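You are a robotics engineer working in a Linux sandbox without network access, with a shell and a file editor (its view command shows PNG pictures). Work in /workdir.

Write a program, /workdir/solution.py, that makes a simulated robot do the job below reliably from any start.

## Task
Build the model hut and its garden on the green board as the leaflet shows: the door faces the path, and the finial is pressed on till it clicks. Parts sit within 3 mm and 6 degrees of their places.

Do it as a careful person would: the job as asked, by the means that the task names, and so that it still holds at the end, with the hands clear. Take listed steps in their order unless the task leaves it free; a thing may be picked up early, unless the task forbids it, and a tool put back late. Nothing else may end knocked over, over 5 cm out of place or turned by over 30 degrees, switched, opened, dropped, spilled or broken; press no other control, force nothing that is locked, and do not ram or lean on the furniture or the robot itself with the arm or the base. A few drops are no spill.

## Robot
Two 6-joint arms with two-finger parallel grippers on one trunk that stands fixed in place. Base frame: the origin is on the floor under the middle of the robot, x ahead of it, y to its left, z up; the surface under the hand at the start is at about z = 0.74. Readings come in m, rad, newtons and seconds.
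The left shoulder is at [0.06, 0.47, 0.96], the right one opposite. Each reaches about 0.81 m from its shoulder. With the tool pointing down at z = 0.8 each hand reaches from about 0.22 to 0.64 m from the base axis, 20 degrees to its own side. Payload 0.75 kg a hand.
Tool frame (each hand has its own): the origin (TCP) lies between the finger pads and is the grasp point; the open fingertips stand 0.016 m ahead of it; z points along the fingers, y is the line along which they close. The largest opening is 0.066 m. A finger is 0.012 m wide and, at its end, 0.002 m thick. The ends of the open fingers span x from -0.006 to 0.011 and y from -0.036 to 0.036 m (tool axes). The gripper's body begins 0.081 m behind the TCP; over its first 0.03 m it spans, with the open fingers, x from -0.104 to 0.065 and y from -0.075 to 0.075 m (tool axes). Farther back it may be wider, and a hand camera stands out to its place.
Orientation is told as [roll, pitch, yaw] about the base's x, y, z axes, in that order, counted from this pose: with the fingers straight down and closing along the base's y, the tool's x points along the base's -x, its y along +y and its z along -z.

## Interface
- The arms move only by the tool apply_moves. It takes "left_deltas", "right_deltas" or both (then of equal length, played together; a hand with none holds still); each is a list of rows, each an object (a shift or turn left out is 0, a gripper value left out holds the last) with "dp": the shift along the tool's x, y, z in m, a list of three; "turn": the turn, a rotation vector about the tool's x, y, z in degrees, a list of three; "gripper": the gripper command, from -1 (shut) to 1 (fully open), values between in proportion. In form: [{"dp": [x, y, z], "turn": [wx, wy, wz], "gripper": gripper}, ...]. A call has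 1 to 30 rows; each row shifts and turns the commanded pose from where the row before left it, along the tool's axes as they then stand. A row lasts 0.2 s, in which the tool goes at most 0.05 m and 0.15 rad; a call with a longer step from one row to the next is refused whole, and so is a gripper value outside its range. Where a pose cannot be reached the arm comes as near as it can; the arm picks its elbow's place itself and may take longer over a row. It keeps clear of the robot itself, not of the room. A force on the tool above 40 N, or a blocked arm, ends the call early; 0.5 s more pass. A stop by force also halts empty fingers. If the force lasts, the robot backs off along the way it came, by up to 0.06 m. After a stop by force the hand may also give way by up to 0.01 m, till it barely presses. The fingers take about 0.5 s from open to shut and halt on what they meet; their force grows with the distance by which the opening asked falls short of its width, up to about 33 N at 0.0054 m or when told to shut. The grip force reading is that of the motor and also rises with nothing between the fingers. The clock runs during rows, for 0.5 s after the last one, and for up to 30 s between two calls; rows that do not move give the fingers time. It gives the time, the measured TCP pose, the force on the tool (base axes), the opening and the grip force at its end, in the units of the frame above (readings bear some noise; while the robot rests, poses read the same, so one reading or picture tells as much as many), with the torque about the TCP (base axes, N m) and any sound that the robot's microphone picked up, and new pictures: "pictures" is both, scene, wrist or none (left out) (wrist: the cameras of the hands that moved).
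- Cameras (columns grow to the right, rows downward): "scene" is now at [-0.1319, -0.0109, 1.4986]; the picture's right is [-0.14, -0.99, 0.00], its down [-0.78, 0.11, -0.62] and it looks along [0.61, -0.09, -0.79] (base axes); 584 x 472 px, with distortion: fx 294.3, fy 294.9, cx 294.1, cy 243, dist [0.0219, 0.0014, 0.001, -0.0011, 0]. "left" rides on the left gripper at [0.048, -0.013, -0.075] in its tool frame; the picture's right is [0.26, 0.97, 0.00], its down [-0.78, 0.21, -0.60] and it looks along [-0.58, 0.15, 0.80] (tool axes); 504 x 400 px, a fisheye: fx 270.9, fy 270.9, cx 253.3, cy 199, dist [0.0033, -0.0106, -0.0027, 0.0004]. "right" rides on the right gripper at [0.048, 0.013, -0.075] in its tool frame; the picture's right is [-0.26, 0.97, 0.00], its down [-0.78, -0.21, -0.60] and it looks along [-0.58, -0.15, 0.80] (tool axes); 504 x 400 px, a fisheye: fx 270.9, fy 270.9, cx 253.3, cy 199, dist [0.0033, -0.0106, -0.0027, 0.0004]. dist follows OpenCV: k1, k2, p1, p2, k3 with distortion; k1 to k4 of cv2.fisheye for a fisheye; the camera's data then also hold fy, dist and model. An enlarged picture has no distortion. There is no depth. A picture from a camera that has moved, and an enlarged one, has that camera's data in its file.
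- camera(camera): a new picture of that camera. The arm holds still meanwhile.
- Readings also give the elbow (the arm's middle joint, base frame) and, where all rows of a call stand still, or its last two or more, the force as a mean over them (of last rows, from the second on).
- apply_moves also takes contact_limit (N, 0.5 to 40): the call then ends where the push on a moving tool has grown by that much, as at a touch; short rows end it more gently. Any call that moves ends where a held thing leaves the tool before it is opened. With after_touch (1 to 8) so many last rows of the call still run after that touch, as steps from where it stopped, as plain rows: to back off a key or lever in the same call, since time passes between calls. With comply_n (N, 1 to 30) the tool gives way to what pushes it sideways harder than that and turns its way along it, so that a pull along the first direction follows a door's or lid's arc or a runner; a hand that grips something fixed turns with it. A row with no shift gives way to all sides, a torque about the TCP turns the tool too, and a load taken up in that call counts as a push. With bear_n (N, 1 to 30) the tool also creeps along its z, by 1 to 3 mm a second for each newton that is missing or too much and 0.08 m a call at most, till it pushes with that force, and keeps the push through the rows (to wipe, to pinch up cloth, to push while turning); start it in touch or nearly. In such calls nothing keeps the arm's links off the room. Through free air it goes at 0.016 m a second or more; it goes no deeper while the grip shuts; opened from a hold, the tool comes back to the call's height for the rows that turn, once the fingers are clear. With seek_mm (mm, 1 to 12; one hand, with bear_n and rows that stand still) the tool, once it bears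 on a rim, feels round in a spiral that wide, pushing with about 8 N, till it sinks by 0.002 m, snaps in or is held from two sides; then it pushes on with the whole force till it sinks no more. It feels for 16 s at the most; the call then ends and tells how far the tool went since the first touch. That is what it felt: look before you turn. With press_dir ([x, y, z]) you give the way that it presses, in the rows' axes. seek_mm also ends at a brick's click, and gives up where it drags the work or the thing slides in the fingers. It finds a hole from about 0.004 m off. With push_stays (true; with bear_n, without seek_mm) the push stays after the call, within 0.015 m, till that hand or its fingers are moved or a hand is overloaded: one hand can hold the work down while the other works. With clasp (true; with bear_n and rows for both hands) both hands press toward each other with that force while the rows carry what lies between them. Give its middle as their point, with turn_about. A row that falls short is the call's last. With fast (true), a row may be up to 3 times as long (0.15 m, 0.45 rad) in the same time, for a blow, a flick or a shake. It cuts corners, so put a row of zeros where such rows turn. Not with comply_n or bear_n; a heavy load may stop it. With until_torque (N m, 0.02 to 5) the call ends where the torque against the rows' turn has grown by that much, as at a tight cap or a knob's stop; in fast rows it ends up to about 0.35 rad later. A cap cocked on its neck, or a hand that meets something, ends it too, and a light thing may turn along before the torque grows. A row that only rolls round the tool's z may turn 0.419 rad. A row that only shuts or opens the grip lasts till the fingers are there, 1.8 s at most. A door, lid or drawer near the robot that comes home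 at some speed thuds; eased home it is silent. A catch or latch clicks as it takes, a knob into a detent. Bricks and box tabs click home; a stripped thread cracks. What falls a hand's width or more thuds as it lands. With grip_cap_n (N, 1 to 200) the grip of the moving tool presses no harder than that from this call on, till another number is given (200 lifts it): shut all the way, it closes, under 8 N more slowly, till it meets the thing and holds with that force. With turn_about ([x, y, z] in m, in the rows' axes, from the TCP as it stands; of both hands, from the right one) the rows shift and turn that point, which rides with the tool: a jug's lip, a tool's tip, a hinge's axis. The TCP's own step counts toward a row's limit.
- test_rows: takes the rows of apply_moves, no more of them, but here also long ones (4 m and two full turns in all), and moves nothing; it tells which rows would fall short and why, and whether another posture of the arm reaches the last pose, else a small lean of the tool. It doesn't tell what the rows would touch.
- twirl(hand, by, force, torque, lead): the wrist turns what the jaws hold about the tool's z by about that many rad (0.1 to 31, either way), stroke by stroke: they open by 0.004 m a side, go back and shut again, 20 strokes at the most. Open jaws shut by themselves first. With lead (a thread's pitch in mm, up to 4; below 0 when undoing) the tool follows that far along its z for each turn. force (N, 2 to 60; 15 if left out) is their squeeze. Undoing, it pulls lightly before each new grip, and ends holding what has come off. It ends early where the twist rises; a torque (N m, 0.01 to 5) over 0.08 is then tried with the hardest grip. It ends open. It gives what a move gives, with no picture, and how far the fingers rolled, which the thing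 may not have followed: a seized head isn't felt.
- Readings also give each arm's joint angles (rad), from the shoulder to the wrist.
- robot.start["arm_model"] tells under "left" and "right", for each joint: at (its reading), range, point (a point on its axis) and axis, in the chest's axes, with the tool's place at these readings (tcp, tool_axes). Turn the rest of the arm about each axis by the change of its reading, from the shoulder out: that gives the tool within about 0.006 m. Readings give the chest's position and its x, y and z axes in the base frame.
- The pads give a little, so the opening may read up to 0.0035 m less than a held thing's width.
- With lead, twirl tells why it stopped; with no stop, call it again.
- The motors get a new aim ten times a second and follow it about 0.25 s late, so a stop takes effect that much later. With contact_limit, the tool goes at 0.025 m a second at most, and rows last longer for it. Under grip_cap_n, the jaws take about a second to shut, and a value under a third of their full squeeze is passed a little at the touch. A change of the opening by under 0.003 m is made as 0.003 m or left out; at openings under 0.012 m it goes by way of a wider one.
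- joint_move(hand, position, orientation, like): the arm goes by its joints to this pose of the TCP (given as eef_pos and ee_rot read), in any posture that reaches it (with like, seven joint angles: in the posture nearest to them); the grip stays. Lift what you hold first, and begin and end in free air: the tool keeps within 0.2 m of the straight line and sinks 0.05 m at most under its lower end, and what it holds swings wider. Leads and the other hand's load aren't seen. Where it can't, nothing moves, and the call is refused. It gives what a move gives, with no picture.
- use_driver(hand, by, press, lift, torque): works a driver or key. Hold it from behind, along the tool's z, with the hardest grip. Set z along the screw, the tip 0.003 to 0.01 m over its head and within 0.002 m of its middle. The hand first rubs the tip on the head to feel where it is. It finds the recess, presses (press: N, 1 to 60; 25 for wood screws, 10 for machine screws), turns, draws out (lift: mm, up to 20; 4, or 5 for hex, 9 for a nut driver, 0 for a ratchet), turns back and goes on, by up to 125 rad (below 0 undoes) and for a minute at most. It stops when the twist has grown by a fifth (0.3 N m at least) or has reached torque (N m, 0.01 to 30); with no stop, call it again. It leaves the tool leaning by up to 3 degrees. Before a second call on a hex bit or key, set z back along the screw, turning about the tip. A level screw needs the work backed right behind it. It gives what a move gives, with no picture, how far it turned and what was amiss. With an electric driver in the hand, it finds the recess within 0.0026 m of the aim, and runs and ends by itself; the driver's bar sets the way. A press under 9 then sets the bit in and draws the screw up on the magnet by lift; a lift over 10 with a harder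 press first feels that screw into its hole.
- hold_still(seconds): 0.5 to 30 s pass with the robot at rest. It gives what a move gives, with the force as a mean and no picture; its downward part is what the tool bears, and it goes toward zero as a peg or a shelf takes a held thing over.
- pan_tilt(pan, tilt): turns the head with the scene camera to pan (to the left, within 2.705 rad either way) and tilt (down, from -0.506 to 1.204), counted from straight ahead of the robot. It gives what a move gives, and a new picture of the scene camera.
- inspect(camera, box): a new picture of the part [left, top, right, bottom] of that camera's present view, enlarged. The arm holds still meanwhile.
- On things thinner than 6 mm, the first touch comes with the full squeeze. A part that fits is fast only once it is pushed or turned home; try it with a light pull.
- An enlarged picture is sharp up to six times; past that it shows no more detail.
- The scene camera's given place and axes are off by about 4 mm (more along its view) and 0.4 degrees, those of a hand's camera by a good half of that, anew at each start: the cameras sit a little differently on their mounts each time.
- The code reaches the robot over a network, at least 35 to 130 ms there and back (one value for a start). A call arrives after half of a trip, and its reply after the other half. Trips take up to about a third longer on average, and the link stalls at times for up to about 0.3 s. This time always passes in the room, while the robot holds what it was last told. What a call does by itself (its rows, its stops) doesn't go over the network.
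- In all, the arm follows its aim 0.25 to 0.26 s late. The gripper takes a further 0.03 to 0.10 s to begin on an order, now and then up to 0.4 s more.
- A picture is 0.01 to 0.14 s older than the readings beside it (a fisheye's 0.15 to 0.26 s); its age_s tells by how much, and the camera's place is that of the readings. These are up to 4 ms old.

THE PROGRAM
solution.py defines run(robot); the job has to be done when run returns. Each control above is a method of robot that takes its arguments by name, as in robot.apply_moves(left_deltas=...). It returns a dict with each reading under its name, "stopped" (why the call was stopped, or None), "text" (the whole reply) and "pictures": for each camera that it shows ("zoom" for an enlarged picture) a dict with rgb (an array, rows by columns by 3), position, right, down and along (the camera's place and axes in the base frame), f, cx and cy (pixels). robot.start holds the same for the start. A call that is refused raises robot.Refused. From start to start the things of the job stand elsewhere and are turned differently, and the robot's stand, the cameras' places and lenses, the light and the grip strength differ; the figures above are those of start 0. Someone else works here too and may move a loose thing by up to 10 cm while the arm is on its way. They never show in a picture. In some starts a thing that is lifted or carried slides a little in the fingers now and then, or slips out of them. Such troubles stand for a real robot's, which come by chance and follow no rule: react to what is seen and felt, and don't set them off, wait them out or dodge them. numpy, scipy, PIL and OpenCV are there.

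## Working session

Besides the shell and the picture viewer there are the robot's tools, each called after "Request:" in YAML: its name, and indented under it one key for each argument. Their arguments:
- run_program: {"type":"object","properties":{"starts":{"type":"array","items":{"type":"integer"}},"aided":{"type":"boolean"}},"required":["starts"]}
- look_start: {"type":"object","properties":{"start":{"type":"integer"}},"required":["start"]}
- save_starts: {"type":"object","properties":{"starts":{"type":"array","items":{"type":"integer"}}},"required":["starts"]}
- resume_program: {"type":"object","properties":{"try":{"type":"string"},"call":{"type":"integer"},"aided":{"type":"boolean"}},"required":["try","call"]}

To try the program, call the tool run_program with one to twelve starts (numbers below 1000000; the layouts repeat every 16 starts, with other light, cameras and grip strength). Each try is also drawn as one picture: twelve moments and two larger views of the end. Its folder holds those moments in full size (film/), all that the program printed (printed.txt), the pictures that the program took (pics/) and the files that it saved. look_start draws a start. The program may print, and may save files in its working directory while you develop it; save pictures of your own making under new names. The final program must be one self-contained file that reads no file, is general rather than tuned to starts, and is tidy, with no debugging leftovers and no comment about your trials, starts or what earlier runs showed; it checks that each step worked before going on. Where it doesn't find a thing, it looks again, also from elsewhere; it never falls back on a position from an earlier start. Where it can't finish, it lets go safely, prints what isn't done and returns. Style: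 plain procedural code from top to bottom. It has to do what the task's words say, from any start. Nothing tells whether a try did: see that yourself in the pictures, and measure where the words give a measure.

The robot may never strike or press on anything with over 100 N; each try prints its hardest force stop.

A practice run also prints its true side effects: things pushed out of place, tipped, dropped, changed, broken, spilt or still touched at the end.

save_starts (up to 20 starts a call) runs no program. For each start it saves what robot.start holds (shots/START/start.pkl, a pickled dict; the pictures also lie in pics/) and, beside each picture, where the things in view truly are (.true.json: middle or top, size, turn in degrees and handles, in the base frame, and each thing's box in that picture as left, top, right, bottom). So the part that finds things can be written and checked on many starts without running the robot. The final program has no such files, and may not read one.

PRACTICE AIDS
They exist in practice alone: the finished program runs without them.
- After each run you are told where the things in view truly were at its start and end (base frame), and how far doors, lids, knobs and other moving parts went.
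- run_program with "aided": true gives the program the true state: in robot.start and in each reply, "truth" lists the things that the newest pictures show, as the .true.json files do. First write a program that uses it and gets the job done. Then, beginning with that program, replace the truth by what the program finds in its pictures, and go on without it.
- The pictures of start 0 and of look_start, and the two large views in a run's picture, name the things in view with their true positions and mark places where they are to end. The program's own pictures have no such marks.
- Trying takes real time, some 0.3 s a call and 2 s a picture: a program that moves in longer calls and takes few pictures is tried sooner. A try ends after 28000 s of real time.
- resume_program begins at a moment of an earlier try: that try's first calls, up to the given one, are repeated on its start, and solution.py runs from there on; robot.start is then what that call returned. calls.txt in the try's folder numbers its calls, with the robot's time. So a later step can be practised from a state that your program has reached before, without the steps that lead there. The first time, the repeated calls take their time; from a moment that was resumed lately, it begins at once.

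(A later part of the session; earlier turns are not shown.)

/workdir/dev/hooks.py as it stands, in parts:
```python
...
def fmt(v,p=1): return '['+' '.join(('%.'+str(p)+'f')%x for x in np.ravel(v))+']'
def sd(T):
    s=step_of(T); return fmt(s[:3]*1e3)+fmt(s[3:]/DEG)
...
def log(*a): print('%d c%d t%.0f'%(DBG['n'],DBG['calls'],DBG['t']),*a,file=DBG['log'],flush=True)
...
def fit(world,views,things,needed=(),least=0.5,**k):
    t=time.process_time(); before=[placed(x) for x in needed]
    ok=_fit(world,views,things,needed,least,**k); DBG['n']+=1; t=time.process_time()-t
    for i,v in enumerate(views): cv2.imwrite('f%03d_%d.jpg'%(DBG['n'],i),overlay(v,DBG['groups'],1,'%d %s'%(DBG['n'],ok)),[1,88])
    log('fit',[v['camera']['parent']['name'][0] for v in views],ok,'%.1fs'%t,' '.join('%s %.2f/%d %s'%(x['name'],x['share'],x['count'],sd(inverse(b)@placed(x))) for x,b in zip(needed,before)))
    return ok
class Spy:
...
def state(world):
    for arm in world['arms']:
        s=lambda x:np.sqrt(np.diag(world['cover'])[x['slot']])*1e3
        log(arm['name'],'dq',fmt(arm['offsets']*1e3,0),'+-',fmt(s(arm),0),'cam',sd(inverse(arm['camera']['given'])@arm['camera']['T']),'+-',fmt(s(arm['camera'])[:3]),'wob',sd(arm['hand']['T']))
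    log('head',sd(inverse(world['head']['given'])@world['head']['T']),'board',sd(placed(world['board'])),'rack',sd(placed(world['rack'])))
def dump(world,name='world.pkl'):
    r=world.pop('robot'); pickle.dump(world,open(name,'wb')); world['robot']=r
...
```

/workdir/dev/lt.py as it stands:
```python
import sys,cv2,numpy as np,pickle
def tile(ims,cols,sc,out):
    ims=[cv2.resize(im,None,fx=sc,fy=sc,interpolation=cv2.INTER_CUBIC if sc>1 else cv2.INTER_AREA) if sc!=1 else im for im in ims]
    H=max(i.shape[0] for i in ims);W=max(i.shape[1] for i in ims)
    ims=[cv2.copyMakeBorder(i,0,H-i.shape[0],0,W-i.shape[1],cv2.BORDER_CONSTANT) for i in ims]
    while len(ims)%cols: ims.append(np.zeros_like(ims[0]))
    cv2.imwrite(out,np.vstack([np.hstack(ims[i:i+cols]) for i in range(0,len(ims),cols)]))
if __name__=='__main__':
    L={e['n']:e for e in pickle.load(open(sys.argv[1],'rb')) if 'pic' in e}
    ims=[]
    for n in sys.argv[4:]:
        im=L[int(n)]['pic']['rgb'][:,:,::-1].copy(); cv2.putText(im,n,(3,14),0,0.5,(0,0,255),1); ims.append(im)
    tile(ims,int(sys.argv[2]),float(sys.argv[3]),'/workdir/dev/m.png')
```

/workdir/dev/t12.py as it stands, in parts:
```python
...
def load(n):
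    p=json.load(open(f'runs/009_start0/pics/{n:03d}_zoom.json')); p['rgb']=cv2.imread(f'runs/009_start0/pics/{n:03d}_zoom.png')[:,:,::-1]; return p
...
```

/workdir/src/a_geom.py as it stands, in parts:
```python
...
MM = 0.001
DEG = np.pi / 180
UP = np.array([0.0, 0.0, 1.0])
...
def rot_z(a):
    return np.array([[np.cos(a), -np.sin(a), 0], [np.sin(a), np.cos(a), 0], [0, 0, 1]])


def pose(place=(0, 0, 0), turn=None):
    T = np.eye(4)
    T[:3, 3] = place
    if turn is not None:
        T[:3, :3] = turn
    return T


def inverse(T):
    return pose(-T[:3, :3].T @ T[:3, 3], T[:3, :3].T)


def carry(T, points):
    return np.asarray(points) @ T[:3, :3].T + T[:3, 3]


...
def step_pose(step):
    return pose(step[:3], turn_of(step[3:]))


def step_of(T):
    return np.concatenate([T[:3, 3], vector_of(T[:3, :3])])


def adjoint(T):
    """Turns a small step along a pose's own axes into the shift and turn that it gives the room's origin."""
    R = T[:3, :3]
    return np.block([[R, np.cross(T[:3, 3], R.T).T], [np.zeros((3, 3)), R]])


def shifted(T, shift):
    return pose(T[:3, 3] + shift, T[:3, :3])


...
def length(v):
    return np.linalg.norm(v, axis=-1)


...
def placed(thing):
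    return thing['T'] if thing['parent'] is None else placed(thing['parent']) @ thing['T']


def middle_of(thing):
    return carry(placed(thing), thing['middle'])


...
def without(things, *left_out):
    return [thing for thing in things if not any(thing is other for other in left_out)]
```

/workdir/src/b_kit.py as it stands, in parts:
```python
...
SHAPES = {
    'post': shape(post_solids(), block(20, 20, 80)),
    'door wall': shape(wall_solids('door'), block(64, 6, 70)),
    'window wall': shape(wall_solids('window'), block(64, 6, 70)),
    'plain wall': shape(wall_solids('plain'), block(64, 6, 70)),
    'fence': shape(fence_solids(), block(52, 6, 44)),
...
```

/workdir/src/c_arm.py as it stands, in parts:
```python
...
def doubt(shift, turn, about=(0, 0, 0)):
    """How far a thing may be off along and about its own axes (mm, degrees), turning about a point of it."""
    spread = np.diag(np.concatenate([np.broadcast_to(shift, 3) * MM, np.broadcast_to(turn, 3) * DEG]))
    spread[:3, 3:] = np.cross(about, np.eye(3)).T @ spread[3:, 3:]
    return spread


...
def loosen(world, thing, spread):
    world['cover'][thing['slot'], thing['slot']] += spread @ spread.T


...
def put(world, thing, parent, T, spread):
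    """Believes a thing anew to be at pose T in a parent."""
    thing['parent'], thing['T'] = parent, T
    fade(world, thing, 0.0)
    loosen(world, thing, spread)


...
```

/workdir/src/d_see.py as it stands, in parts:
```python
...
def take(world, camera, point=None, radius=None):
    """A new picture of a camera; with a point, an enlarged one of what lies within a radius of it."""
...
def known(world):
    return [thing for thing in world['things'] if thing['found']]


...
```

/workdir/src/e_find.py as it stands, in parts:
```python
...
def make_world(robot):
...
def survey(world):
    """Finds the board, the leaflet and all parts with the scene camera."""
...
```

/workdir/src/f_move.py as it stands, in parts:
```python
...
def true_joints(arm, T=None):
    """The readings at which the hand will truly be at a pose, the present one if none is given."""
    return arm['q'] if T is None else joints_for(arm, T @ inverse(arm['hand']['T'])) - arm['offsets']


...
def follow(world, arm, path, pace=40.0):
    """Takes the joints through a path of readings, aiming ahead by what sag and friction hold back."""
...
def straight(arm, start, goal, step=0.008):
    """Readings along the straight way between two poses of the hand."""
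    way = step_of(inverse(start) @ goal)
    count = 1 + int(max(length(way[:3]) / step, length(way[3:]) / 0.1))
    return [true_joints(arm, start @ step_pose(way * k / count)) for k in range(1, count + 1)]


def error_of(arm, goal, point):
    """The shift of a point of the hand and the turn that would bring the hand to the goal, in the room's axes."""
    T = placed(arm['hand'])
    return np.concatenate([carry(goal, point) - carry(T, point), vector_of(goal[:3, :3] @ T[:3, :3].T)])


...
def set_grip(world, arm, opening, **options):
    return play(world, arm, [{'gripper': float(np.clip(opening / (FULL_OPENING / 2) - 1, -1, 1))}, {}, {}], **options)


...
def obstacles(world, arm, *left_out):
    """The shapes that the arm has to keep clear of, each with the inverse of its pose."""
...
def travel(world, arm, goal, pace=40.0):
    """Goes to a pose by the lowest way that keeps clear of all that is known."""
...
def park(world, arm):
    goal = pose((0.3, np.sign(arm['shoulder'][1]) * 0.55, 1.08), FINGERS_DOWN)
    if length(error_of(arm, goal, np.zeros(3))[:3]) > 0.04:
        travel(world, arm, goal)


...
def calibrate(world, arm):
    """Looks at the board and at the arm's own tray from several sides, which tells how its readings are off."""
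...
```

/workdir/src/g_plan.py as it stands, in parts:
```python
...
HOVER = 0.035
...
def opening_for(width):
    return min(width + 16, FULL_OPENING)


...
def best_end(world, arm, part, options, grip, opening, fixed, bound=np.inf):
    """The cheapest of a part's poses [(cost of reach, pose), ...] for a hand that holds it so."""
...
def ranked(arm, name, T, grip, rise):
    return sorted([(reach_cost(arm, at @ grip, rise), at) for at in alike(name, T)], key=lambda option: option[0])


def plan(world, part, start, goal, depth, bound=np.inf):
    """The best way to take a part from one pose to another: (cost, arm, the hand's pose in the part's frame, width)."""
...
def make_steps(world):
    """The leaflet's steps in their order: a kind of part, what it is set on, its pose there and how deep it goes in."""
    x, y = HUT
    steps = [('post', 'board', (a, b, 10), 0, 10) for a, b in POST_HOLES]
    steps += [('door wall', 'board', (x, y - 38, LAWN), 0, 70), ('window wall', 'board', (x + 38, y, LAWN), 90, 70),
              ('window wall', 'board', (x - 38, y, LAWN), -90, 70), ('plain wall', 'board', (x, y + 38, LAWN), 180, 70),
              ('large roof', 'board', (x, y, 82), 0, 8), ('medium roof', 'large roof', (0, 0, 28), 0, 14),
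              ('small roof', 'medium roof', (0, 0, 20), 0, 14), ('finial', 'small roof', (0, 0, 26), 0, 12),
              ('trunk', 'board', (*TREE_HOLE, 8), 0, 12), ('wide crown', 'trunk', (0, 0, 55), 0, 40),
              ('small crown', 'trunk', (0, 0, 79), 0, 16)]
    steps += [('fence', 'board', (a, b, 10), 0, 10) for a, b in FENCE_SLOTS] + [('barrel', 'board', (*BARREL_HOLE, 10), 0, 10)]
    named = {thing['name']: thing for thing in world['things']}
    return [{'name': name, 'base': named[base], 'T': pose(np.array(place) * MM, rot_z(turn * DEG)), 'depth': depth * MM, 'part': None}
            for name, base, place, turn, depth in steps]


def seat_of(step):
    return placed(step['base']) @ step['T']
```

```bash
cd /workdir; cat dev/hooks.py dev/mk.sh dev/p1.py dev/v.py; cat dev/e9.py; ls runs
```

```text
# ======== dev hooks
import pickle, time, traceback, os
np.set_printoptions(linewidth=200,suppress=True,precision=2)
def fmt(v,p=1): return '['+' '.join(('%.'+str(p)+'f')%x for x in np.ravel(v))+']'
def sd(T):
    s=step_of(T); return fmt(s[:3]*1e3)+fmt(s[3:]/DEG)
DBG={'n':0,'log':open('log.txt','w'),'t':0,'calls':0,'steps':[]}
def log(*a): print('%d c%d t%.0f'%(DBG['n'],DBG['calls'],DBG['t']),*a,file=DBG['log'],flush=True)
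def overlay(view,groups,sc=1.0,label=''):
    im=np.clip(view['rgb'][:,:,::-1],0,255).astype(np.uint8).copy()
    cs,_=cv2.findContours(view['hidden'].copy(),cv2.RETR_LIST,cv2.CHAIN_APPROX_SIMPLE)
    cv2.drawContours(im,cs,-1,(255,128,0),1)
    for e in groups:
        if e['view'] is not view or not len(e['owner']): continue
        sp=pixels(view,edge_places(e)); like=e.get('like',np.ones(len(sp)))*(np.abs(e.get('miss',0))<0.9*e['grain'])
        for p,l,c in zip(sp,like,e['coloured']):
            cv2.circle(im,tuple((p*16).astype(int)),13,((255,0,0) if c else (255,255,0)) if l>0.3 else ((0,0,255) if c else (255,0,255)),-1,cv2.LINE_AA,4)
    cv2.putText(im,label,(3,16),0,0.55,(0,0,255),2)
    return im
_all_edges=all_edges
def all_edges(*a):
    DBG['groups']=_all_edges(*a); return DBG['groups']
_fit=fit
def fit(world,views,things,needed=(),least=0.5,**k):
    t=time.process_time(); before=[placed(x) for x in needed]
    ok=_fit(world,views,things,needed,least,**k); DBG['n']+=1; t=time.process_time()-t
    for i,v in enumerate(views): cv2.imwrite('f%03d_%d.jpg'%(DBG['n'],i),overlay(v,DBG['groups'],1,'%d %s'%(DBG['n'],ok)),[1,88])
    log('fit',[v['camera']['parent']['name'][0] for v in views],ok,'%.1fs'%t,' '.join('%s %.2f/%d %s'%(x['name'],x['share'],x['count'],sd(inverse(b)@placed(x))) for x,b in zip(needed,before)))
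    return ok
class Spy:
    def __init__(s,robot): s.r=robot; s.start=robot.start; s.Refused=robot.Refused
    def __getattr__(s,name):
        def f(**k):
            r=getattr(s.r,name)(**k); DBG['calls']+=1; DBG['t']=r.get('t',DBG['t'])
            if r.get('stopped') or 'reach' in r['text'] or 'sound' in r['text'] or 'heard' in r['text']: log('REPLY',r.get('stopped'),[l for l in r['text'].split('\n') if not any(l.startswith(x) for x in('left_','right_','chest','head','t:'))])
            if 'truth' in r: DBG['truth']=r['truth']
            return r
        return f
_correct=correct
def correct(world,arm,error,point,care,*a,**k):
    T=placed(arm['hand']); q=arm['q']; aim=joints_for(arm,arm['aim']); lag=lag_of(arm)
    r=_correct(world,arm,error,point,care,*a,**k)
    moved=-error_of(arm,T,point)
    log('  corr',fmt(error[:3]*1e3),fmt(error[3:]/DEG),'left',fmt((error-moved)[:3]*1e3),'lag',fmt(lag*1e3,0),'daim',fmt((joints_for(arm,arm['aim'])-aim)*1e3,0),'dq',fmt((arm['q']-q)*1e3,0),'F',fmt(arm['force'],0),'w%.1f'%arm['opening'])
    return r
def state(world):
    for arm in world['arms']:
        s=lambda x:np.sqrt(np.diag(world['cover'])[x['slot']])*1e3
        log(arm['name'],'dq',fmt(arm['offsets']*1e3,0),'+-',fmt(s(arm),0),'cam',sd(inverse(arm['camera']['given'])@arm['camera']['T']),'+-',fmt(s(arm['camera'])[:3]),'wob',sd(arm['hand']['T']))
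    log('head',sd(inverse(world['head']['given'])@world['head']['T']),'board',sd(placed(world['board'])),'rack',sd(placed(world['rack'])))
def dump(world,name='world.pkl'):
    r=world.pop('robot'); pickle.dump(world,open(name,'wb')); world['robot']=r
def raw(world,cam,point=None,radius=None,tag=''):
    v=take(world,cam,point,radius); DBG['n']+=1
    cv2.imwrite('f%03d_0.jpg'%DBG['n'],cv2.putText(v['rgb'][:,:,::-1].astype(np.uint8).copy(),'%d %s'%(DBG['n'],tag),(3,16),0,0.55,(0,0,255),2),[1,92]); log('raw',tag)
    return v
#!/bin/bash
# mk.sh [experiment file]: sources + hooks + experiment
cd /workdir; cat src/[a-z]_*.py dev/hooks.py $1 > solution.py; python3 -m py_compile solution.py
exec(open('/workdir/dev/dv.py').read())
import json
def truth_world(n):
    st=pickle.load(open(f'/workdir/shots/{n}/start.pkl','rb')); tr=json.load(open(f'/workdir/shots/{n}/pics/000_scene.true.json'))
    tr=tr['things'] if isinstance(tr,dict) else tr
    w=make_world(Fake(st,[])); w['head']['T']=pose((-0.13,0,1.5))
    g=lambda k:[t for t in tr if k in t['name']]
    P=lambda t,z:pose((t['centre'][0],t['centre'][1],z),rot_z(t['yaw']*DEG))
    w['board']['T']=P(g('board')[0],0.74)
    for k,at in (('door wall',(55,-5)),('plain wall',(55,60)),('barrel',(-55,-125))):
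        if g(k): w['trays'][0]['T']=P(g(k)[0],0.74)@pose((-at[0]*MM,-at[1]*MM,0)); break
    w['trays'][1]['T']=P(g('medium')[0],0.74)@pose((0.06,0.075,0)); miss=[]
    w['leaflet']['T']=pose((w['board']['T'][0,3]+0.2,w['board']['T'][1,3],0.74),rot_z(-np.pi/2))
    for t in w['things']: t['found']=True
    for p in miss: p['found']=False
    return w
if __name__=='__main__':
  for n in map(int,sys.argv[1:]):
    w=truth_world(n); out=[]; t=time.time(); free=list(w['parts'])
    for st in make_steps(w):
        part=[p for p in free if p['name']==st['name']][0]; free=without(free,part)
        d=lambda c,arm,G,width:'XX' if arm is None else '%s%d%s(%.1f)'%(arm['name'][0],round(np.arcsin(G[2,0])/DEG),'e' if width==52 else '',c)
        if part['found']:
            p=plan(w,part,placed(part),seat_of(st),st['depth']); txt=d(*p)
            if p[0]>2.5:
                base,spot,first=plan_via(w,part,seat_of(st),st['depth'],p[0]-0.5)
                if spot is not None: txt+='>'+d(*first)+'@%s'%('B' if base else 'T')+d(*plan(w,part,spot,seat_of(st),st['depth']))
                else: txt+='['+d(*plan(w,part,pose((0.3,0,0.9)),seat_of(st),st['depth']))+']'
                out.append(st['name'][0]+st['name'][-1]+':'+txt)
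        part['parent'],part['T'],part['found']=st['base'],st['T'],True
    print(n,'%.0fs'%(time.time()-t),' '.join(out),flush=True)
import sys,glob,cv2,os
sys.path.insert(0,'/workdir/dev')
from lt import tile
if os.path.exists('/workdir/dev/m.png'): os.remove('/workdir/dev/m.png')
d=sorted(glob.glob('/workdir/runs/'+sys.argv[1]+'*'))[-1]
fs=[f for n in sys.argv[4:] for f in sorted(glob.glob(d+'/f%03d_%s.jpg'%(int(n.split('.')[0]),n.split('.')[1] if '.' in n else '*')))]
tile([cv2.imread(f) for f in fs],int(sys.argv[2]),float(sys.argv[3]),'/workdir/dev/m.png')
FR=np.array([2.6,13,7.5,2.5,4.5,3])*1e-3
def creep(world,arm,shift,point,care,law='A'):
    effect=jacobian(arm,arm['q']+arm['offsets'],carry(placed(arm['hand']),point))
    rates=np.linalg.inv(effect)[:,:3]
    slack=arm.setdefault('slack',np.zeros(6))
    if law=='A':
        best=np.zeros(3); grid=np.mgrid[-4:5,-4:5,-4:5].reshape(3,-1).T
        for size in (2.0,0.6,0.2,0.07):
            steps=best+grid*size*MM; cost=(length(steps-shift)/(9*MM))**2*3
            for scale in (0.7,1,1.3):
                gap=FR*scale+ (1-scale)*np.sign(steps@rates.T)*slack*0-0
                a=steps@rates.T; room=(FR-np.sign(a)*slack)*scale
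                moved=np.sign(a)*np.maximum(np.abs(a)-room,0)
                cost=cost+(((moved@effect[:3].T-shift)/(np.array(care)*MM))**2).sum(1)/3
            best=steps[cost.argmin()]
    else:
        best=shift.copy(); t=effect[:3,0]; e=shift@t/(t@t)
        best=best+t*(np.sign(e)*FR[0]-slack[0])*min(abs(e)/0.0008,1)*0.8
    q=arm['q']
    play(world,arm,[{'dp':(arm['aim'][:3,:3].T@best).tolist()},{}])
    dq=arm['q']-q; a=rates@best
    s=np.clip(slack+a-dq,-FR,FR); sure=np.clip((np.abs(dq)-0.15*FR)/(0.3*FR),0,1)
    arm['slack']=s*(1-sure)+sure*np.sign(dq)*FR
    return best
def run(robot):
    world=make_world(Spy(robot)); out=[]; rng=np.random.default_rng(0)
    arm,other=world['arms']; park(world,other); O=np.array([0,0,0.05])
    for T in [pose((0.45,0.05,0.88),pointing(-0.8,0.3,0.5)),pose((0.40,0.30,0.86),pointing(0,0,0))]:
        travel(world,arm,shifted(T,UP*0.03))
        for trial in range(18):
            law='ABC'[trial%3]; G=shifted(T,np.r_[rng.normal(size=2)*0.003,0])
            follow(world,arm,straight(arm,placed(arm['hand']),shifted(G,UP*0.03)),20)
            q=arm['q']; follow(world,arm,straight(arm,placed(arm['hand']),shifted(G,UP*0.008)),10)
            arm['slack']=np.clip(2*(arm['q']-q),-FR,FR); errs=[]
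            for i in range(12):
                e=error_of(arm,G,O); errs.append(-e[:3]); h=-e[2]
                if h<-0.002: break
                e[2]=-0.004 if length(e[:2])<0.00035 and h<0.003 or h<0 else max(0.0015-h,-0.002)
                if law=='B': _correct(world,arm,e,O,(0.2,0.2,0.7,0.5,0.5,0.5))
                else: creep(world,arm,e[:3],O,(0.2,0.2,0.7),law)
            log(law,' '.join('%.1f/%.1f'%(length(e[:2])*1e3,e[2]*1e3) for e in errs))
002_start0
003_start0
004_start0
005_start0
006_start0
006_start14
006_start7
007_start7
008_start17
008_start19
008_start21
008_start25
008_start26
008_start27
008_start28
008_start31
009_start0
010_start0
011_start0
012_start0
```

View /workdir/start0/pics/000_scene.png

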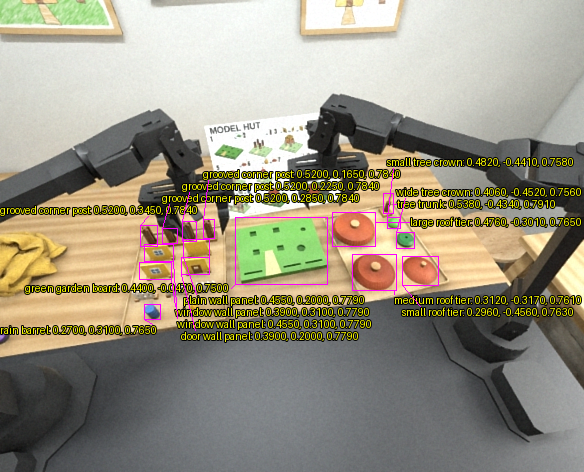

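```bash
cd /workdir; cat dev/dv.py | head -60; python3 - <<'E'
import json
tr=json.load(open('/workdir/shots/2/pics/000_scene.true.json'))
tr=tr['things'] if isinstance(tr,dict) else tr
for t in tr: print({k:v for k,v in t.items() if k!='box'})
E
ls runs/009_start0 | head -30; tail -5 runs/009_start0/calls.txt | cut -c1-200
```

```text
import sys,glob,pickle,time
for f in sorted(glob.glob('/workdir/src/[a-y]_*.py')): exec(compile(open(f).read(),f,'exec'))
sys.path.insert(0,'/workdir/dev')
from lt import tile
np.set_printoptions(linewidth=200,suppress=True,precision=2)
def overlay(view,groups,sc=1.5,label=''):
    im=cv2.resize(np.clip(view['rgb'][:,:,::-1],0,255).astype(np.uint8),None,fx=sc,fy=sc,interpolation=cv2.INTER_CUBIC)
    cs,_=cv2.findContours(cv2.resize(view['hidden'],None,fx=sc,fy=sc,interpolation=0),cv2.RETR_LIST,cv2.CHAIN_APPROX_SIMPLE)
    cv2.drawContours(im,cs,-1,(255,128,0),1)
    for e in groups:
        if e['view'] is not view or not len(e['owner']): continue
        sp=pixels(view,edge_places(e))
        like=e.get('like',np.ones(len(sp)))
        for p,l,c in zip(sp,like,e['coloured']):
            col=((255,0,0) if c else (255,255,0)) if l>0.3 else ((0,0,255) if c else (255,0,255))
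            cv2.circle(im,tuple((((p+0.5)*sc-0.5)*16).astype(int)),14,col,-1,cv2.LINE_AA,4)
    cv2.putText(im,label,(3,16),0,0.55,(0,0,255),2)
    return im
def fmt(v,p=1): return '['+' '.join(('%.'+str(p)+'f')%x for x in np.ravel(v))+']'
def sd(T):
    s=step_of(T); return fmt(s[:3]*1e3)+'mm '+fmt(s[3:]/DEG,2)+'deg'
def start0():
    board=body('board',board_solids(),pose((0.44,-0.047,0.74),rot_z(-86*DEG)))
    rack=body('rack',rack_solids(),pose((0.395,0.255,0.74),rot_z(-90*DEG)))
    parts=[body(k,SHAPES[k],pose(np.array([x,y,4])*MM),rack) for k,x,y in RACK]
    for k,x,y in [('large roof',0.476,-0.301),('medium roof',0.312,-0.317),('small roof',0.296,-0.456),('trunk',0.538,-0.434),('wide crown',0.406,-0.452),('small crown',0.482,-0.441)]:
        parts.append(body(k,SHAPES[k],pose((x,y,0.744),rot_z(-83*DEG))))
    stand=body('stand',stand_solids(),pose((0.538,-0.434,0.744),rot_z(-83*DEG)))
    return board,rack,stand,parts
def plot(series,label='',W=700,H=130):
    im=np.full((H,W,3),255,np.uint8); lo=min(np.min(s) for s in series); hi=max(np.max(s) for s in series)+1e-9
    st=[s for s in (0.1,0.2,0.5,1,2,5,10,20,50,100,1e3,1e4) if (hi-lo)/s<7][0]
    Y=lambda v:int(H-6-(v-lo)/(hi-lo)*(H-12))
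    for g in np.arange(np.ceil(lo/st)*st,hi,st): cv2.line(im,(0,Y(g)),(W,Y(g)),(225,225,225)); cv2.putText(im,'%g'%round(g,1),(0,Y(g)+3),0,0.35,(0,0,0))
    for s,c in zip(series,[(255,0,0),(0,0,255),(0,160,0),(200,0,200)]):
        P=np.array([(int(30+i*(W-35)/max(1,len(s)-1)),Y(v)) for i,v in enumerate(s)]); cv2.polylines(im,[P],False,c,1,cv2.LINE_AA)
        for p in P: cv2.circle(im,tuple(p),2,c,-1)
    cv2.putText(im,label,(40,12),0,0.45,(0,0,0)); cv2.line(im,(0,H-1),(W,H-1),(0,0,0)); return im
class Fake:
    """serves crops of saved pictures as zooms"""
    def __init__(s,start,pics): s.start=start; s.pics=pics
    def pan_tilt(s,**k): return {'pictures':{'scene':s.pics[0]}}
    def inspect(s,camera,box):
        w=make_view(s.pics[0],body('c',T=given_pose(s.pics[0]))); b=np.array(box,float); c=(b[:2]+b[2:])/2
        al=rays(w,c); ri=unit(np.cross(placed(w['camera'])[:3,1],al)); f=w['focal'][0]*500/(b[2]-b[0])
        pic={'rgb':np.zeros((475,584,3)),'f':f,'cx':291.5,'cy':237,'position':s.pics[0]['position'],'along':al,'right':ri,'down':np.cross(al,ri)}
        v=make_view(pic,body('c',T=given_pose(pic))); P=pic['position']+rays(v,np.mgrid[:584,:475].T.astype(float))
        im=sample(w['rgb'],pixels(w,P))
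        for p in s.pics[1:]:
            z=make_view(p,body('c',T=given_pose(p))); px=pixels(z,P); m=in_sight(z,px); a=sample(z['rgb'],px)
            if m.sum()>100: im[m]=a[m]*(im[m].mean(0)/a[m].mean(0))
        pic['rgb']=np.clip(im,0,255); return {'pictures':{'zoom':pic}}
{'name': 'green garden board', 'centre': [0.43, 0.054, 0.75], 'size': [0.26, 0.2, 0.02], 'yaw': -85.0, 'tilt': 0, 'foot_top_z': [0.74, 0.76]}
{'name': 'grooved corner post', 'centre': [0.52, 0.445, 0.784], 'size': [0.02, 0.02, 0.08], 'yaw': -90.0, 'tilt': 0, 'foot_top_z': [0.744, 0.824]}
{'name': 'grooved corner post', 'centre': [0.52, 0.385, 0.784], 'size': [0.02, 0.02, 0.08], 'yaw': -90.0, 'tilt': 0, 'foot_top_z': [0.744, 0.824]}
{'name': 'grooved corner post', 'centre': [0.52, 0.325, 0.784], 'size': [0.02, 0.02, 0.08], 'yaw': -90.0, 'tilt': 0, 'foot_top_z': [0.744, 0.824]}
{'name': 'grooved corner post', 'centre': [0.52, 0.265, 0.784], 'size': [0.02, 0.02, 0.08], 'yaw': -90.0, 'tilt': 0, 'foot_top_z': [0.744, 0.824]}
{'name': 'plain wall panel', 'centre': [0.455, 0.3, 0.779], 'size': [0.064, 0.006, 0.07], 'yaw': -90.0, 'tilt': 0, 'foot_top_z': [0.744, 0.814]}
{'name': 'window wall panel', 'centre': [0.39, 0.41, 0.779], 'size': [0.064, 0.009, 0.07], 'yaw': -90.0, 'tilt': 0, 'foot_top_z': [0.744, 0.814]}
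{'name': 'window wall panel', 'centre': [0.455, 0.41, 0.779], 'size': [0.064, 0.009, 0.07], 'yaw': -90.0, 'tilt': 0, 'foot_top_z': [0.744, 0.814]}
{'name': 'door wall panel', 'centre': [0.39, 0.3, 0.779], 'size': [0.064, 0.009, 0.07], 'yaw': -90.0, 'tilt': 0, 'foot_top_z': [0.744, 0.814]}
{'name': 'large roof tier', 'centre': [0.508, -0.203, 0.765], 'size': [0.14, 0.14, 0.042], 'yaw': -94.0, 'tilt': 0, 'foot_top_z': [0.744, 0.786]}
{'name': 'medium roof tier', 'centre': [0.343, -0.188, 0.761], 'size': [0.128, 0.128, 0.034], 'yaw': -94.0, 'tilt': 0, 'foot_top_z': [0.744, 0.778]}
{'name': 'small roof tier', 'centre': [0.302, -0.322, 0.763], 'size': [0.1, 0.1, 0.038], 'yaw': -94.0, 'tilt': 0, 'foot_top_z': [0.744, 0.782]}
{'name': 'tree trunk', 'centre': [0.544, -0.346, 0.791], 'size': [0.016, 0.016, 0.095], 'yaw': -94.0, 'tilt': 0, 'foot_top_z': [0.744, 0.839]}
{'name': 'wide tree crown', 'centre': [0.411, -0.339, 0.756], 'size': [0.056, 0.056, 0.024], 'yaw': -94.0, 'tilt': 0, 'foot_top_z': [0.744, 0.768]}
{'name': 'small tree crown', 'centre': [0.487, -0.342, 0.758], 'size': [0.04, 0.04, 0.029], 'yaw': -94.0, 'tilt': 0, 'foot_top_z': [0.744, 0.773]}
{'name': 'rain barrel', 'centre': [0.27, 0.41, 0.765], 'size': [0.026, 0.026, 0.042], 'yaw': -90.0, 'tilt': 0, 'foot_top_z': [0.744, 0.786]}
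calls.txt
f001_0.jpg
f002_0.jpg
f003_0.jpg
f004_0.jpg
f005_0.jpg
f006_0.jpg
f007_0.jpg
f008_0.jpg
f009_0.jpg
f010_0.jpg
f011_0.jpg
f012_0.jpg
f013_0.jpg
f014_0.jpg
f015_0.jpg
f016_0.jpg
f017_0.jpg
f018_0.jpg
f019_0.jpg
f020_0.jpg
f021_0.jpg
f022_0.jpg
f023_0.jpg
f024_0.jpg
f025_0.jpg
f026_0.jpg
f027_0.jpg
f028_0.jpg
f029_0.jpg
117 192.8 s inspect
118 194.3 s apply_moves
119 196.9 s apply_moves
120 196.9 s camera
121 197.0 s inspect
```

```bash
cd /workdir; cat > src/h_handle.py <<'E'


# ---------------------------------------------------------------- looking from close by

def shaken(world, thing, shift, turn):
    """Allows for a thing having slid on what it stands on (mm, degrees)."""
    loosen(world, thing, doubt((shift, shift, 0.0), (0.0, 0.0, turn)))


def slid(world, arm, shift, turn):
    """Allows for the held part having slid between the pads (mm, degrees)."""
    part = arm['holds']
    loosen(world, part, adjoint(inverse(part['T'])) @ doubt(shift * np.array([1, 0.1, 1]), turn * np.array([0.15, 1, 0.15])))


def root_of(thing):
    return thing if thing['parent'] is None else root_of(thing['parent'])


def look(world, arm, needed, point, radius):
    """Looks at a spot with the hand's camera and the scene camera; tells whether the needed things are there."""
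    views = [take(world, arm['camera']), take(world, arm['camera'], point, radius), take(world, world['head'], point, 0.14)]
    cover = world['cover'].copy()
    for more in (3.0, 8.0, 0.0):
        if fit(world, views, known(world), needed):
            return True
        for thing in needed:
            slid(world, arm, more, 2 * more) if thing is arm['holds'] else shaken(world, thing, more, more)
    world['cover'] = cover
    return False


def glide(world, arm, goal, point, above, pace=4.0, strain=0.0):
    """Creeps up or down till a point of the hand is a height above where the goal has it, keeping over the goal."""
    for _ in range(4 + int(abs(error_of(arm, goal, point)[2] + above) / (pace * MM))):
        shift = error_of(arm, goal, point)[:3] + UP * above
        if abs(shift[2]) < 0.7 * MM:
            break
        shift[2] = np.clip(shift[2], -pace * MM, pace * MM)
        if not creep(world, arm, shift, point, strain=strain):
            return False
    return True


def line_up(world, arm, goal, above):
    """Brings the hand over the goal. It comes from higher up and a little rolled, so that all joints are under way."""
    over = shifted(goal, UP * above)
    if length(error_of(arm, over, np.zeros(3))[3:]) > 1.5 * DEG or length(error_of(arm, over, np.zeros(3))[:2]) > 4 * MM:
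        height = max(placed(arm['hand'])[2, 3] - over[2, 3], 4 * MM)
        if not follow(world, arm, straight(arm, placed(arm['hand']), shifted(over, UP * height)), 15.0):
            return False
    before = shifted(over, UP * 5 * MM) @ pose(turn=rot_z(1.5 * DEG))
    return follow(world, arm, straight(arm, placed(arm['hand']), before) + [None, true_joints(arm, over)], 10.0)


# ---------------------------------------------------------------- taking a part

def holding(arm):
    return arm['holds'] is not None and abs(arm['opening'] - arm['width'] + 1) < 3


def pick(world, arm, part, grip, width):
    """Takes a part and lifts it clear of its holder."""
    base, centre = root_of(part), np.zeros(3)
    if not (set_grip(world, arm, opening_for(width)) and travel(world, arm, shifted(placed(part) @ grip, UP * (HOVER + 0.01)))):
        return False
    shaken(world, base, 1.0, 0.3)
    if not (look(world, arm, [part], middle_of(part), part['reach'] + 0.02) and line_up(world, arm, placed(part) @ grip, 0.014)
            and look(world, arm, [part], middle_of(part), part['reach'] + 0.01)):
        return False
    goal = placed(part) @ grip
    if not glide(world, arm, goal, centre, 0.0, 5.0):
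        return False
    for _ in range(3):
        error = error_of(arm, goal, centre)[:3]
        if abs(error @ goal[:3, 1]) > 0.6 * MM or length(error) > 1.8 * MM:
            creep(world, arm, error, centre)
    set_grip(world, arm, 0.0)
    if abs(arm['opening'] - width + 1) > 3:
        return False
    off = step_of(inverse(placed(arm['hand'])) @ placed(part) @ grip) * (1, 0, 1, 0, 1, 0)
    put(world, part, arm['hand'], step_pose(off) @ inverse(grip), adjoint(grip) @ doubt((1.2, 0.3, 1.2), (0.4, 1.5, 0.6)))
    arm.update(holds=part, width=width)
    goal = placed(arm['hand'])
    lifted = (glide(world, arm, goal, part['T'][:3, 3], 0.018, 5.0)
              and follow(world, arm, straight(arm, placed(arm['hand']), shifted(goal, UP * HOVER)), 15.0))
    shaken(world, base, 2.0, 0.7)
    return lifted and holding(arm) and look(world, arm, [part], middle_of(part), part['reach'] + 0.01)


# ---------------------------------------------------------------- setting a part in its place

def mouth_of(step):
    """The part's pose where it begins to enter. Posts that guide it count as they really stand."""
    T = shifted(seat_of(step), UP * step['depth'])
    if not step['guides']:
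        return T
    due = np.array([T[:3, 3] + 0.79 * (seat_of(guide) - T)[:3, 3] * (1, 1, 0) for guide in step['guides']])
    off = np.array([carry(placed(guide['part']) @ inverse(seat_of(guide)), point) for guide, point in zip(step['guides'], due)]) - due
    arms = due - due.mean(0)
    turn = np.cross(arms, off)[:, 2].sum() / (arms ** 2).sum()
    return pose(T[:3, 3] + off.mean(0), rot_z(turn) @ T[:3, :3])


def peck(world, arm, goal, foot):
    """Comes down on the mouth, softly; tells whether the part went in."""
    for _ in range(12):
        shift = error_of(arm, goal, foot)[:3]
        height = -shift[2]
        if height < 0.5 * MM or (height < 3 * MM and length(shift[:2]) < 0.35 * MM):
            break
        shift[2] = max(1.5 * MM - height, -2 * MM)
        if not creep(world, arm, shift, foot):
            return False
    for _ in range(3):
        shift = error_of(arm, goal, foot)[:3]
        if not creep(world, arm, shift * (1, 1, 0) * (shift[2] < 0) - UP * 3 * MM, foot, strain=0.8):
            return False
        if error_of(arm, goal, foot)[2] > 3.5 * MM:
            return True
        if error_of(arm, goal, foot)[2] - shift[2] < 1 * MM:
            break
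    return False


def push_home(world, arm, goal, foot, depth):
    """Takes the part down the way on which it entered, till it goes no farther; gives the way that is left."""
    goal = shifted(goal, -error_of(arm, goal, foot)[:3] * (1, 1, 0) - UP * depth)
    stuck = 0
    while stuck < 2:
        shift = error_of(arm, goal, foot)[:3]
        down = np.clip(-shift[2] + 1.5 * MM, 3 * MM, 6 * MM)
        if not creep(world, arm, shift * (0.5, 0.5, 0) - UP * down, foot, strain=0.7):
            break
        stuck += error_of(arm, goal, foot)[2] - shift[2] < 0.4 * down
        if shift[2] > 4 * MM:
            break
    return -error_of(arm, goal, foot)[2]


DITHER = [np.zeros(3)] * 2 + [rot_z(2.4 * k)[:, 0] * 0.3 * np.sqrt(k + 2) * MM for k in range(18)]


def insert(world, arm, step, spin):
    """Brings the held part to its mouth and into it."""
    part, base = arm['holds'], step['base']
    for count, aside in enumerate(DITHER):
        goal = shifted(mouth_of(step), aside) @ spin @ inverse(part['T'])
        if count == 0 or length(error_of(arm, goal, np.zeros(3))[3:]) > 1.0 * DEG or abs(error_of(arm, goal, np.zeros(3))[5]) > 0.35 * DEG:
            line_up(world, arm, goal, 0.007)
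        shaken(world, root_of(base), 0.4, 0.1)
        slid(world, arm, 0.4, 0.5)
        if not (holding(arm) and look(world, arm, [part, base], mouth_of(step)[:3, 3], step['view'])):
            return False
        goal, foot = shifted(mouth_of(step), aside) @ spin @ inverse(part['T']), part['T'][:3, 3]
        if peck(world, arm, goal, foot):
            return push_home(world, arm, goal, foot, step['depth']) < 3 * MM
        glide(world, arm, goal, foot, 0.006, 8.0, 0.5)
        for guide in step['guides']:
            shaken(world, guide['part'], 0.15, 0.5)
    return False


def release(world, arm, base):
    """Opens the fingers and takes the hand away, straight up."""
    part = arm['holds']
    put(world, part, base, inverse(placed(base)) @ placed(part), doubt((1, 1, 1.5), 1.5))
    arm['holds'] = None
    glide(world, arm, placed(arm['hand']), np.zeros(3), 0.0)
    set_grip(world, arm, opening_for(arm['width']))
    T = placed(arm['hand'])
    follow(world, arm, straight(arm, T, shifted(T, UP * HOVER)), 15.0)
    shaken(world, root_of(base), 1.0, 0.3)


def place(world, arm, step):
    """Takes the held part to its place; tells whether it sits there."""
    part, base = arm['holds'], step['base']
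    grip = inverse(part['T'])
    options = ranked(arm, part['name'], seat_of(step), grip, step['depth'] + 0.02)
    at = best_end(world, arm, part, options, grip, opening_for(arm['width']), obstacles(world, arm))[1]
    spin = inverse(seat_of(step)) @ (options[0][1] if at is None else at)
    if not travel(world, arm, shifted(mouth_of(step), UP * 0.025) @ spin @ grip):
        return False
    shaken(world, root_of(base), 1.5, 0.5)
    slid(world, arm, 1.5, 2.0)
    if not (holding(arm) and look(world, arm, [part, base], mouth_of(step)[:3, 3], step['view'] + 0.02)):
        return False
    if not insert(world, arm, step, spin):
        return False
    release(world, arm, base)
    put(world, part, base, step['T'], doubt((0.5, 0.5, 1.0), (0.5, 0.5, 1.5)))
    step['part'] = part
    return look(world, arm, [part, base], middle_of(part), part['reach'] + 0.02)
E
python3 - <<'E'
import re
p='/workdir/src/g_plan.py'; s=open(p).read()
old=s[s.index("    named = {thing['name']"):s.index("def seat_of")]
new='''    named = {thing['name']: thing for thing in world['things']}
    steps = [{'name': name, 'base': named[base], 'T': pose(np.array(place) * MM, rot_z(turn * DEG)), 'depth': depth * MM,
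              'part': None, 'guides': [], 'view': max(0.75 * SHAPES[name]['reach'] + 0.015, 0.035)}
             for name, base, place, turn, depth in steps]
    for step in steps[4:9]:
        step['guides'] = [post for post in steps[:4] if length((post['T'] - step['T'])[:2, 3]) < 60 * MM]
    return steps


'''
s=s.replace(old,new); open(p,'w').write(s)
p='/workdir/dev/hooks.py'; s=open(p).read()
old=s[s.index("_correct=correct"):s.index("def state")]
new='''_creep=creep
def creep(world,arm,shift,point,*a,**k):
    T=placed(arm['hand']); q=arm['q']; shift=np.array(shift)
    r=_creep(world,arm,shift,point,*a,**k)
    moved=-error_of(arm,T,point)
    log('  cr',fmt(shift*1e3),'left',fmt((shift-moved[:3])*1e3),'sl',fmt(arm['slack']*1e3,0),'F',fmt(arm['force'],0),'w%.1f'%arm['opening'])
    return r
def traced(name,before=None,after=None):
    f=globals()[name]
    def g(*a,**k):
        log('>',name,before(*a,**k) if before else '')
        r=f(*a,**k)
        log('<',name,r if not isinstance(r,float) else '%.4f'%r,after(*a,**k) if after else '')
        return r
    globals()[name]=g
er=lambda arm,goal,point=np.zeros(3): (lambda e:fmt(-e[:3]*1e3)+fmt(-e[3:]/DEG))(error_of(arm,goal,point))
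traced('pick',lambda w,arm,part,grip,width:'%s %s tilt %.0f'%(arm['name'],part['name'],np.arcsin(grip[2,0])/DEG),lambda w,arm,part,grip,width:'w%.1f %s'%(arm['opening'],sd(part['T']@grip)))
traced('peck',lambda w,arm,goal,foot:er(arm,goal,foot),lambda w,arm,goal,foot:er(arm,goal,foot))
traced('push_home',None,lambda w,arm,goal,foot,d:er(arm,goal,foot))
traced('line_up',lambda w,arm,goal,ab:er(arm,goal),lambda w,arm,goal,ab:er(arm,goal))
traced('place',lambda w,arm,step:step['name'],lambda w,arm,step:sd(inverse(seat_of(step))@placed(step['part'])) if step['part'] else '')
'''
s=s.replace(old,new).replace("sd(placed(world['rack']))","sd(placed(world['trays'][0])),sd(placed(world['trays'][1]))")
open(p,'w').write(s)
E
cat > dev/e10.py <<'E'
def run(robot):
    world=make_world(Spy(robot))
    for arm in world['arms']: park(world,arm)
    survey(world); log([t['name'] for t in world['things'] if not t['found']]); state(world)
    for arm in world['arms'][::-1]:
        calibrate(world,arm); state(world)
        if arm['name']=='right': park(world,arm)
    steps=make_steps(world); free=list(world['parts'])
    try:
      for k,step in enumerate(steps[:8]):
        part=[p for p in free if p['name']==step['name']][0]; free=without(free,part)
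        cost,arm,grip,width=plan(world,part,placed(part),seat_of(step),step['depth'])
        if not (pick(world,arm,part,grip,width) and place(world,arm,step)): print('failed',k); break
        world['steps']=steps; dump(world,'w%d.pkl'%k); log('DUMP',k)
    except Exception: print(traceback.format_exc())
E
dev/mk.sh dev/e10.py
```

```text
(no output)
```

Request:
run_program:
  starts: [2]

```text
start 2: the program ran to its end; ended at 272 s after 186 calls; force stops 0; side effects: hut post2 is still touched; picture: runs/013_start2/film.png
truly, at the start (base frame, m): green garden board middle [0.43, 0.054, 0.75], turned -85.0 degrees; grooved corner post middle [0.52, 0.445, 0.784], turned -90.0 degrees; grooved corner post middle [0.52, 0.385, 0.784], turned -90.0 degrees; grooved corner post middle [0.52, 0.325, 0.784], turned -90.0 degrees; grooved corner post middle [0.52, 0.265, 0.784], turned -90.0 degrees; plain wall panel middle [0.455, 0.3, 0.779], turned -90.0 degrees; window wall panel middle [0.39, 0.41, 0.779], turned -90.0 degrees; window wall panel middle [0.455, 0.41, 0.779], turned -90.0 degrees; door wall panel middle [0.39, 0.3, 0.779], turned -90.0 degrees; large roof tier middle [0.508, -0.203, 0.765], turned -94.0 degrees; medium roof tier middle [0.343, -0.188, 0.761], turned -94.0 degrees; small roof tier middle [0.302, -0.322, 0.763], turned -94.0 degrees; tree trunk middle [0.544, -0.346, 0.791], turned -94.0 degrees; wide tree crown middle [0.411, -0.339, 0.756], turned -94.0 degrees; small tree crown middle [0.487, -0.342, 0.758], turned -94.0 degrees; rain barrel middle [0.27, 0.41, 0.765], turned -90.0 degrees
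truly, at the end (base frame, m): green garden board middle [0.43, 0.054, 0.75], turned -85.0 degrees; grooved corner post middle [0.416, 0.126, 0.79], turned -175.0 degrees; grooved corner post middle [0.492, 0.132, 0.79], turned -85.0 degrees; grooved corner post middle [0.423, 0.051, 0.809], turned -85.0 degrees; grooved corner post middle [0.52, 0.265, 0.784], turned -90.0 degrees; plain wall panel middle [0.455, 0.3, 0.779], turned -90.0 degrees; window wall panel middle [0.39, 0.41, 0.779], turned -90.0 degrees; window wall panel middle [0.455, 0.41, 0.779], turned -90.0 degrees; door wall panel middle [0.39, 0.3, 0.779], turned -90.0 degrees; large roof tier middle [0.508, -0.203, 0.765], turned -94.0 degrees; medium roof tier middle [0.343, -0.188, 0.761], turned -94.0 degrees; small roof tier middle [0.302, -0.322, 0.763], turned -94.0 degrees; tree trunk middle [0.544, -0.346, 0.791], turned -94.0 degrees; wide tree crown middle [0.411, -0.339, 0.756], turned -94.0 degrees; small tree crown middle [0.487, -0.342, 0.758], turned -94.0 degrees; rain barrel middle [0.27, 0.41, 0.765], turned -90.0 degrees
failed 2
```

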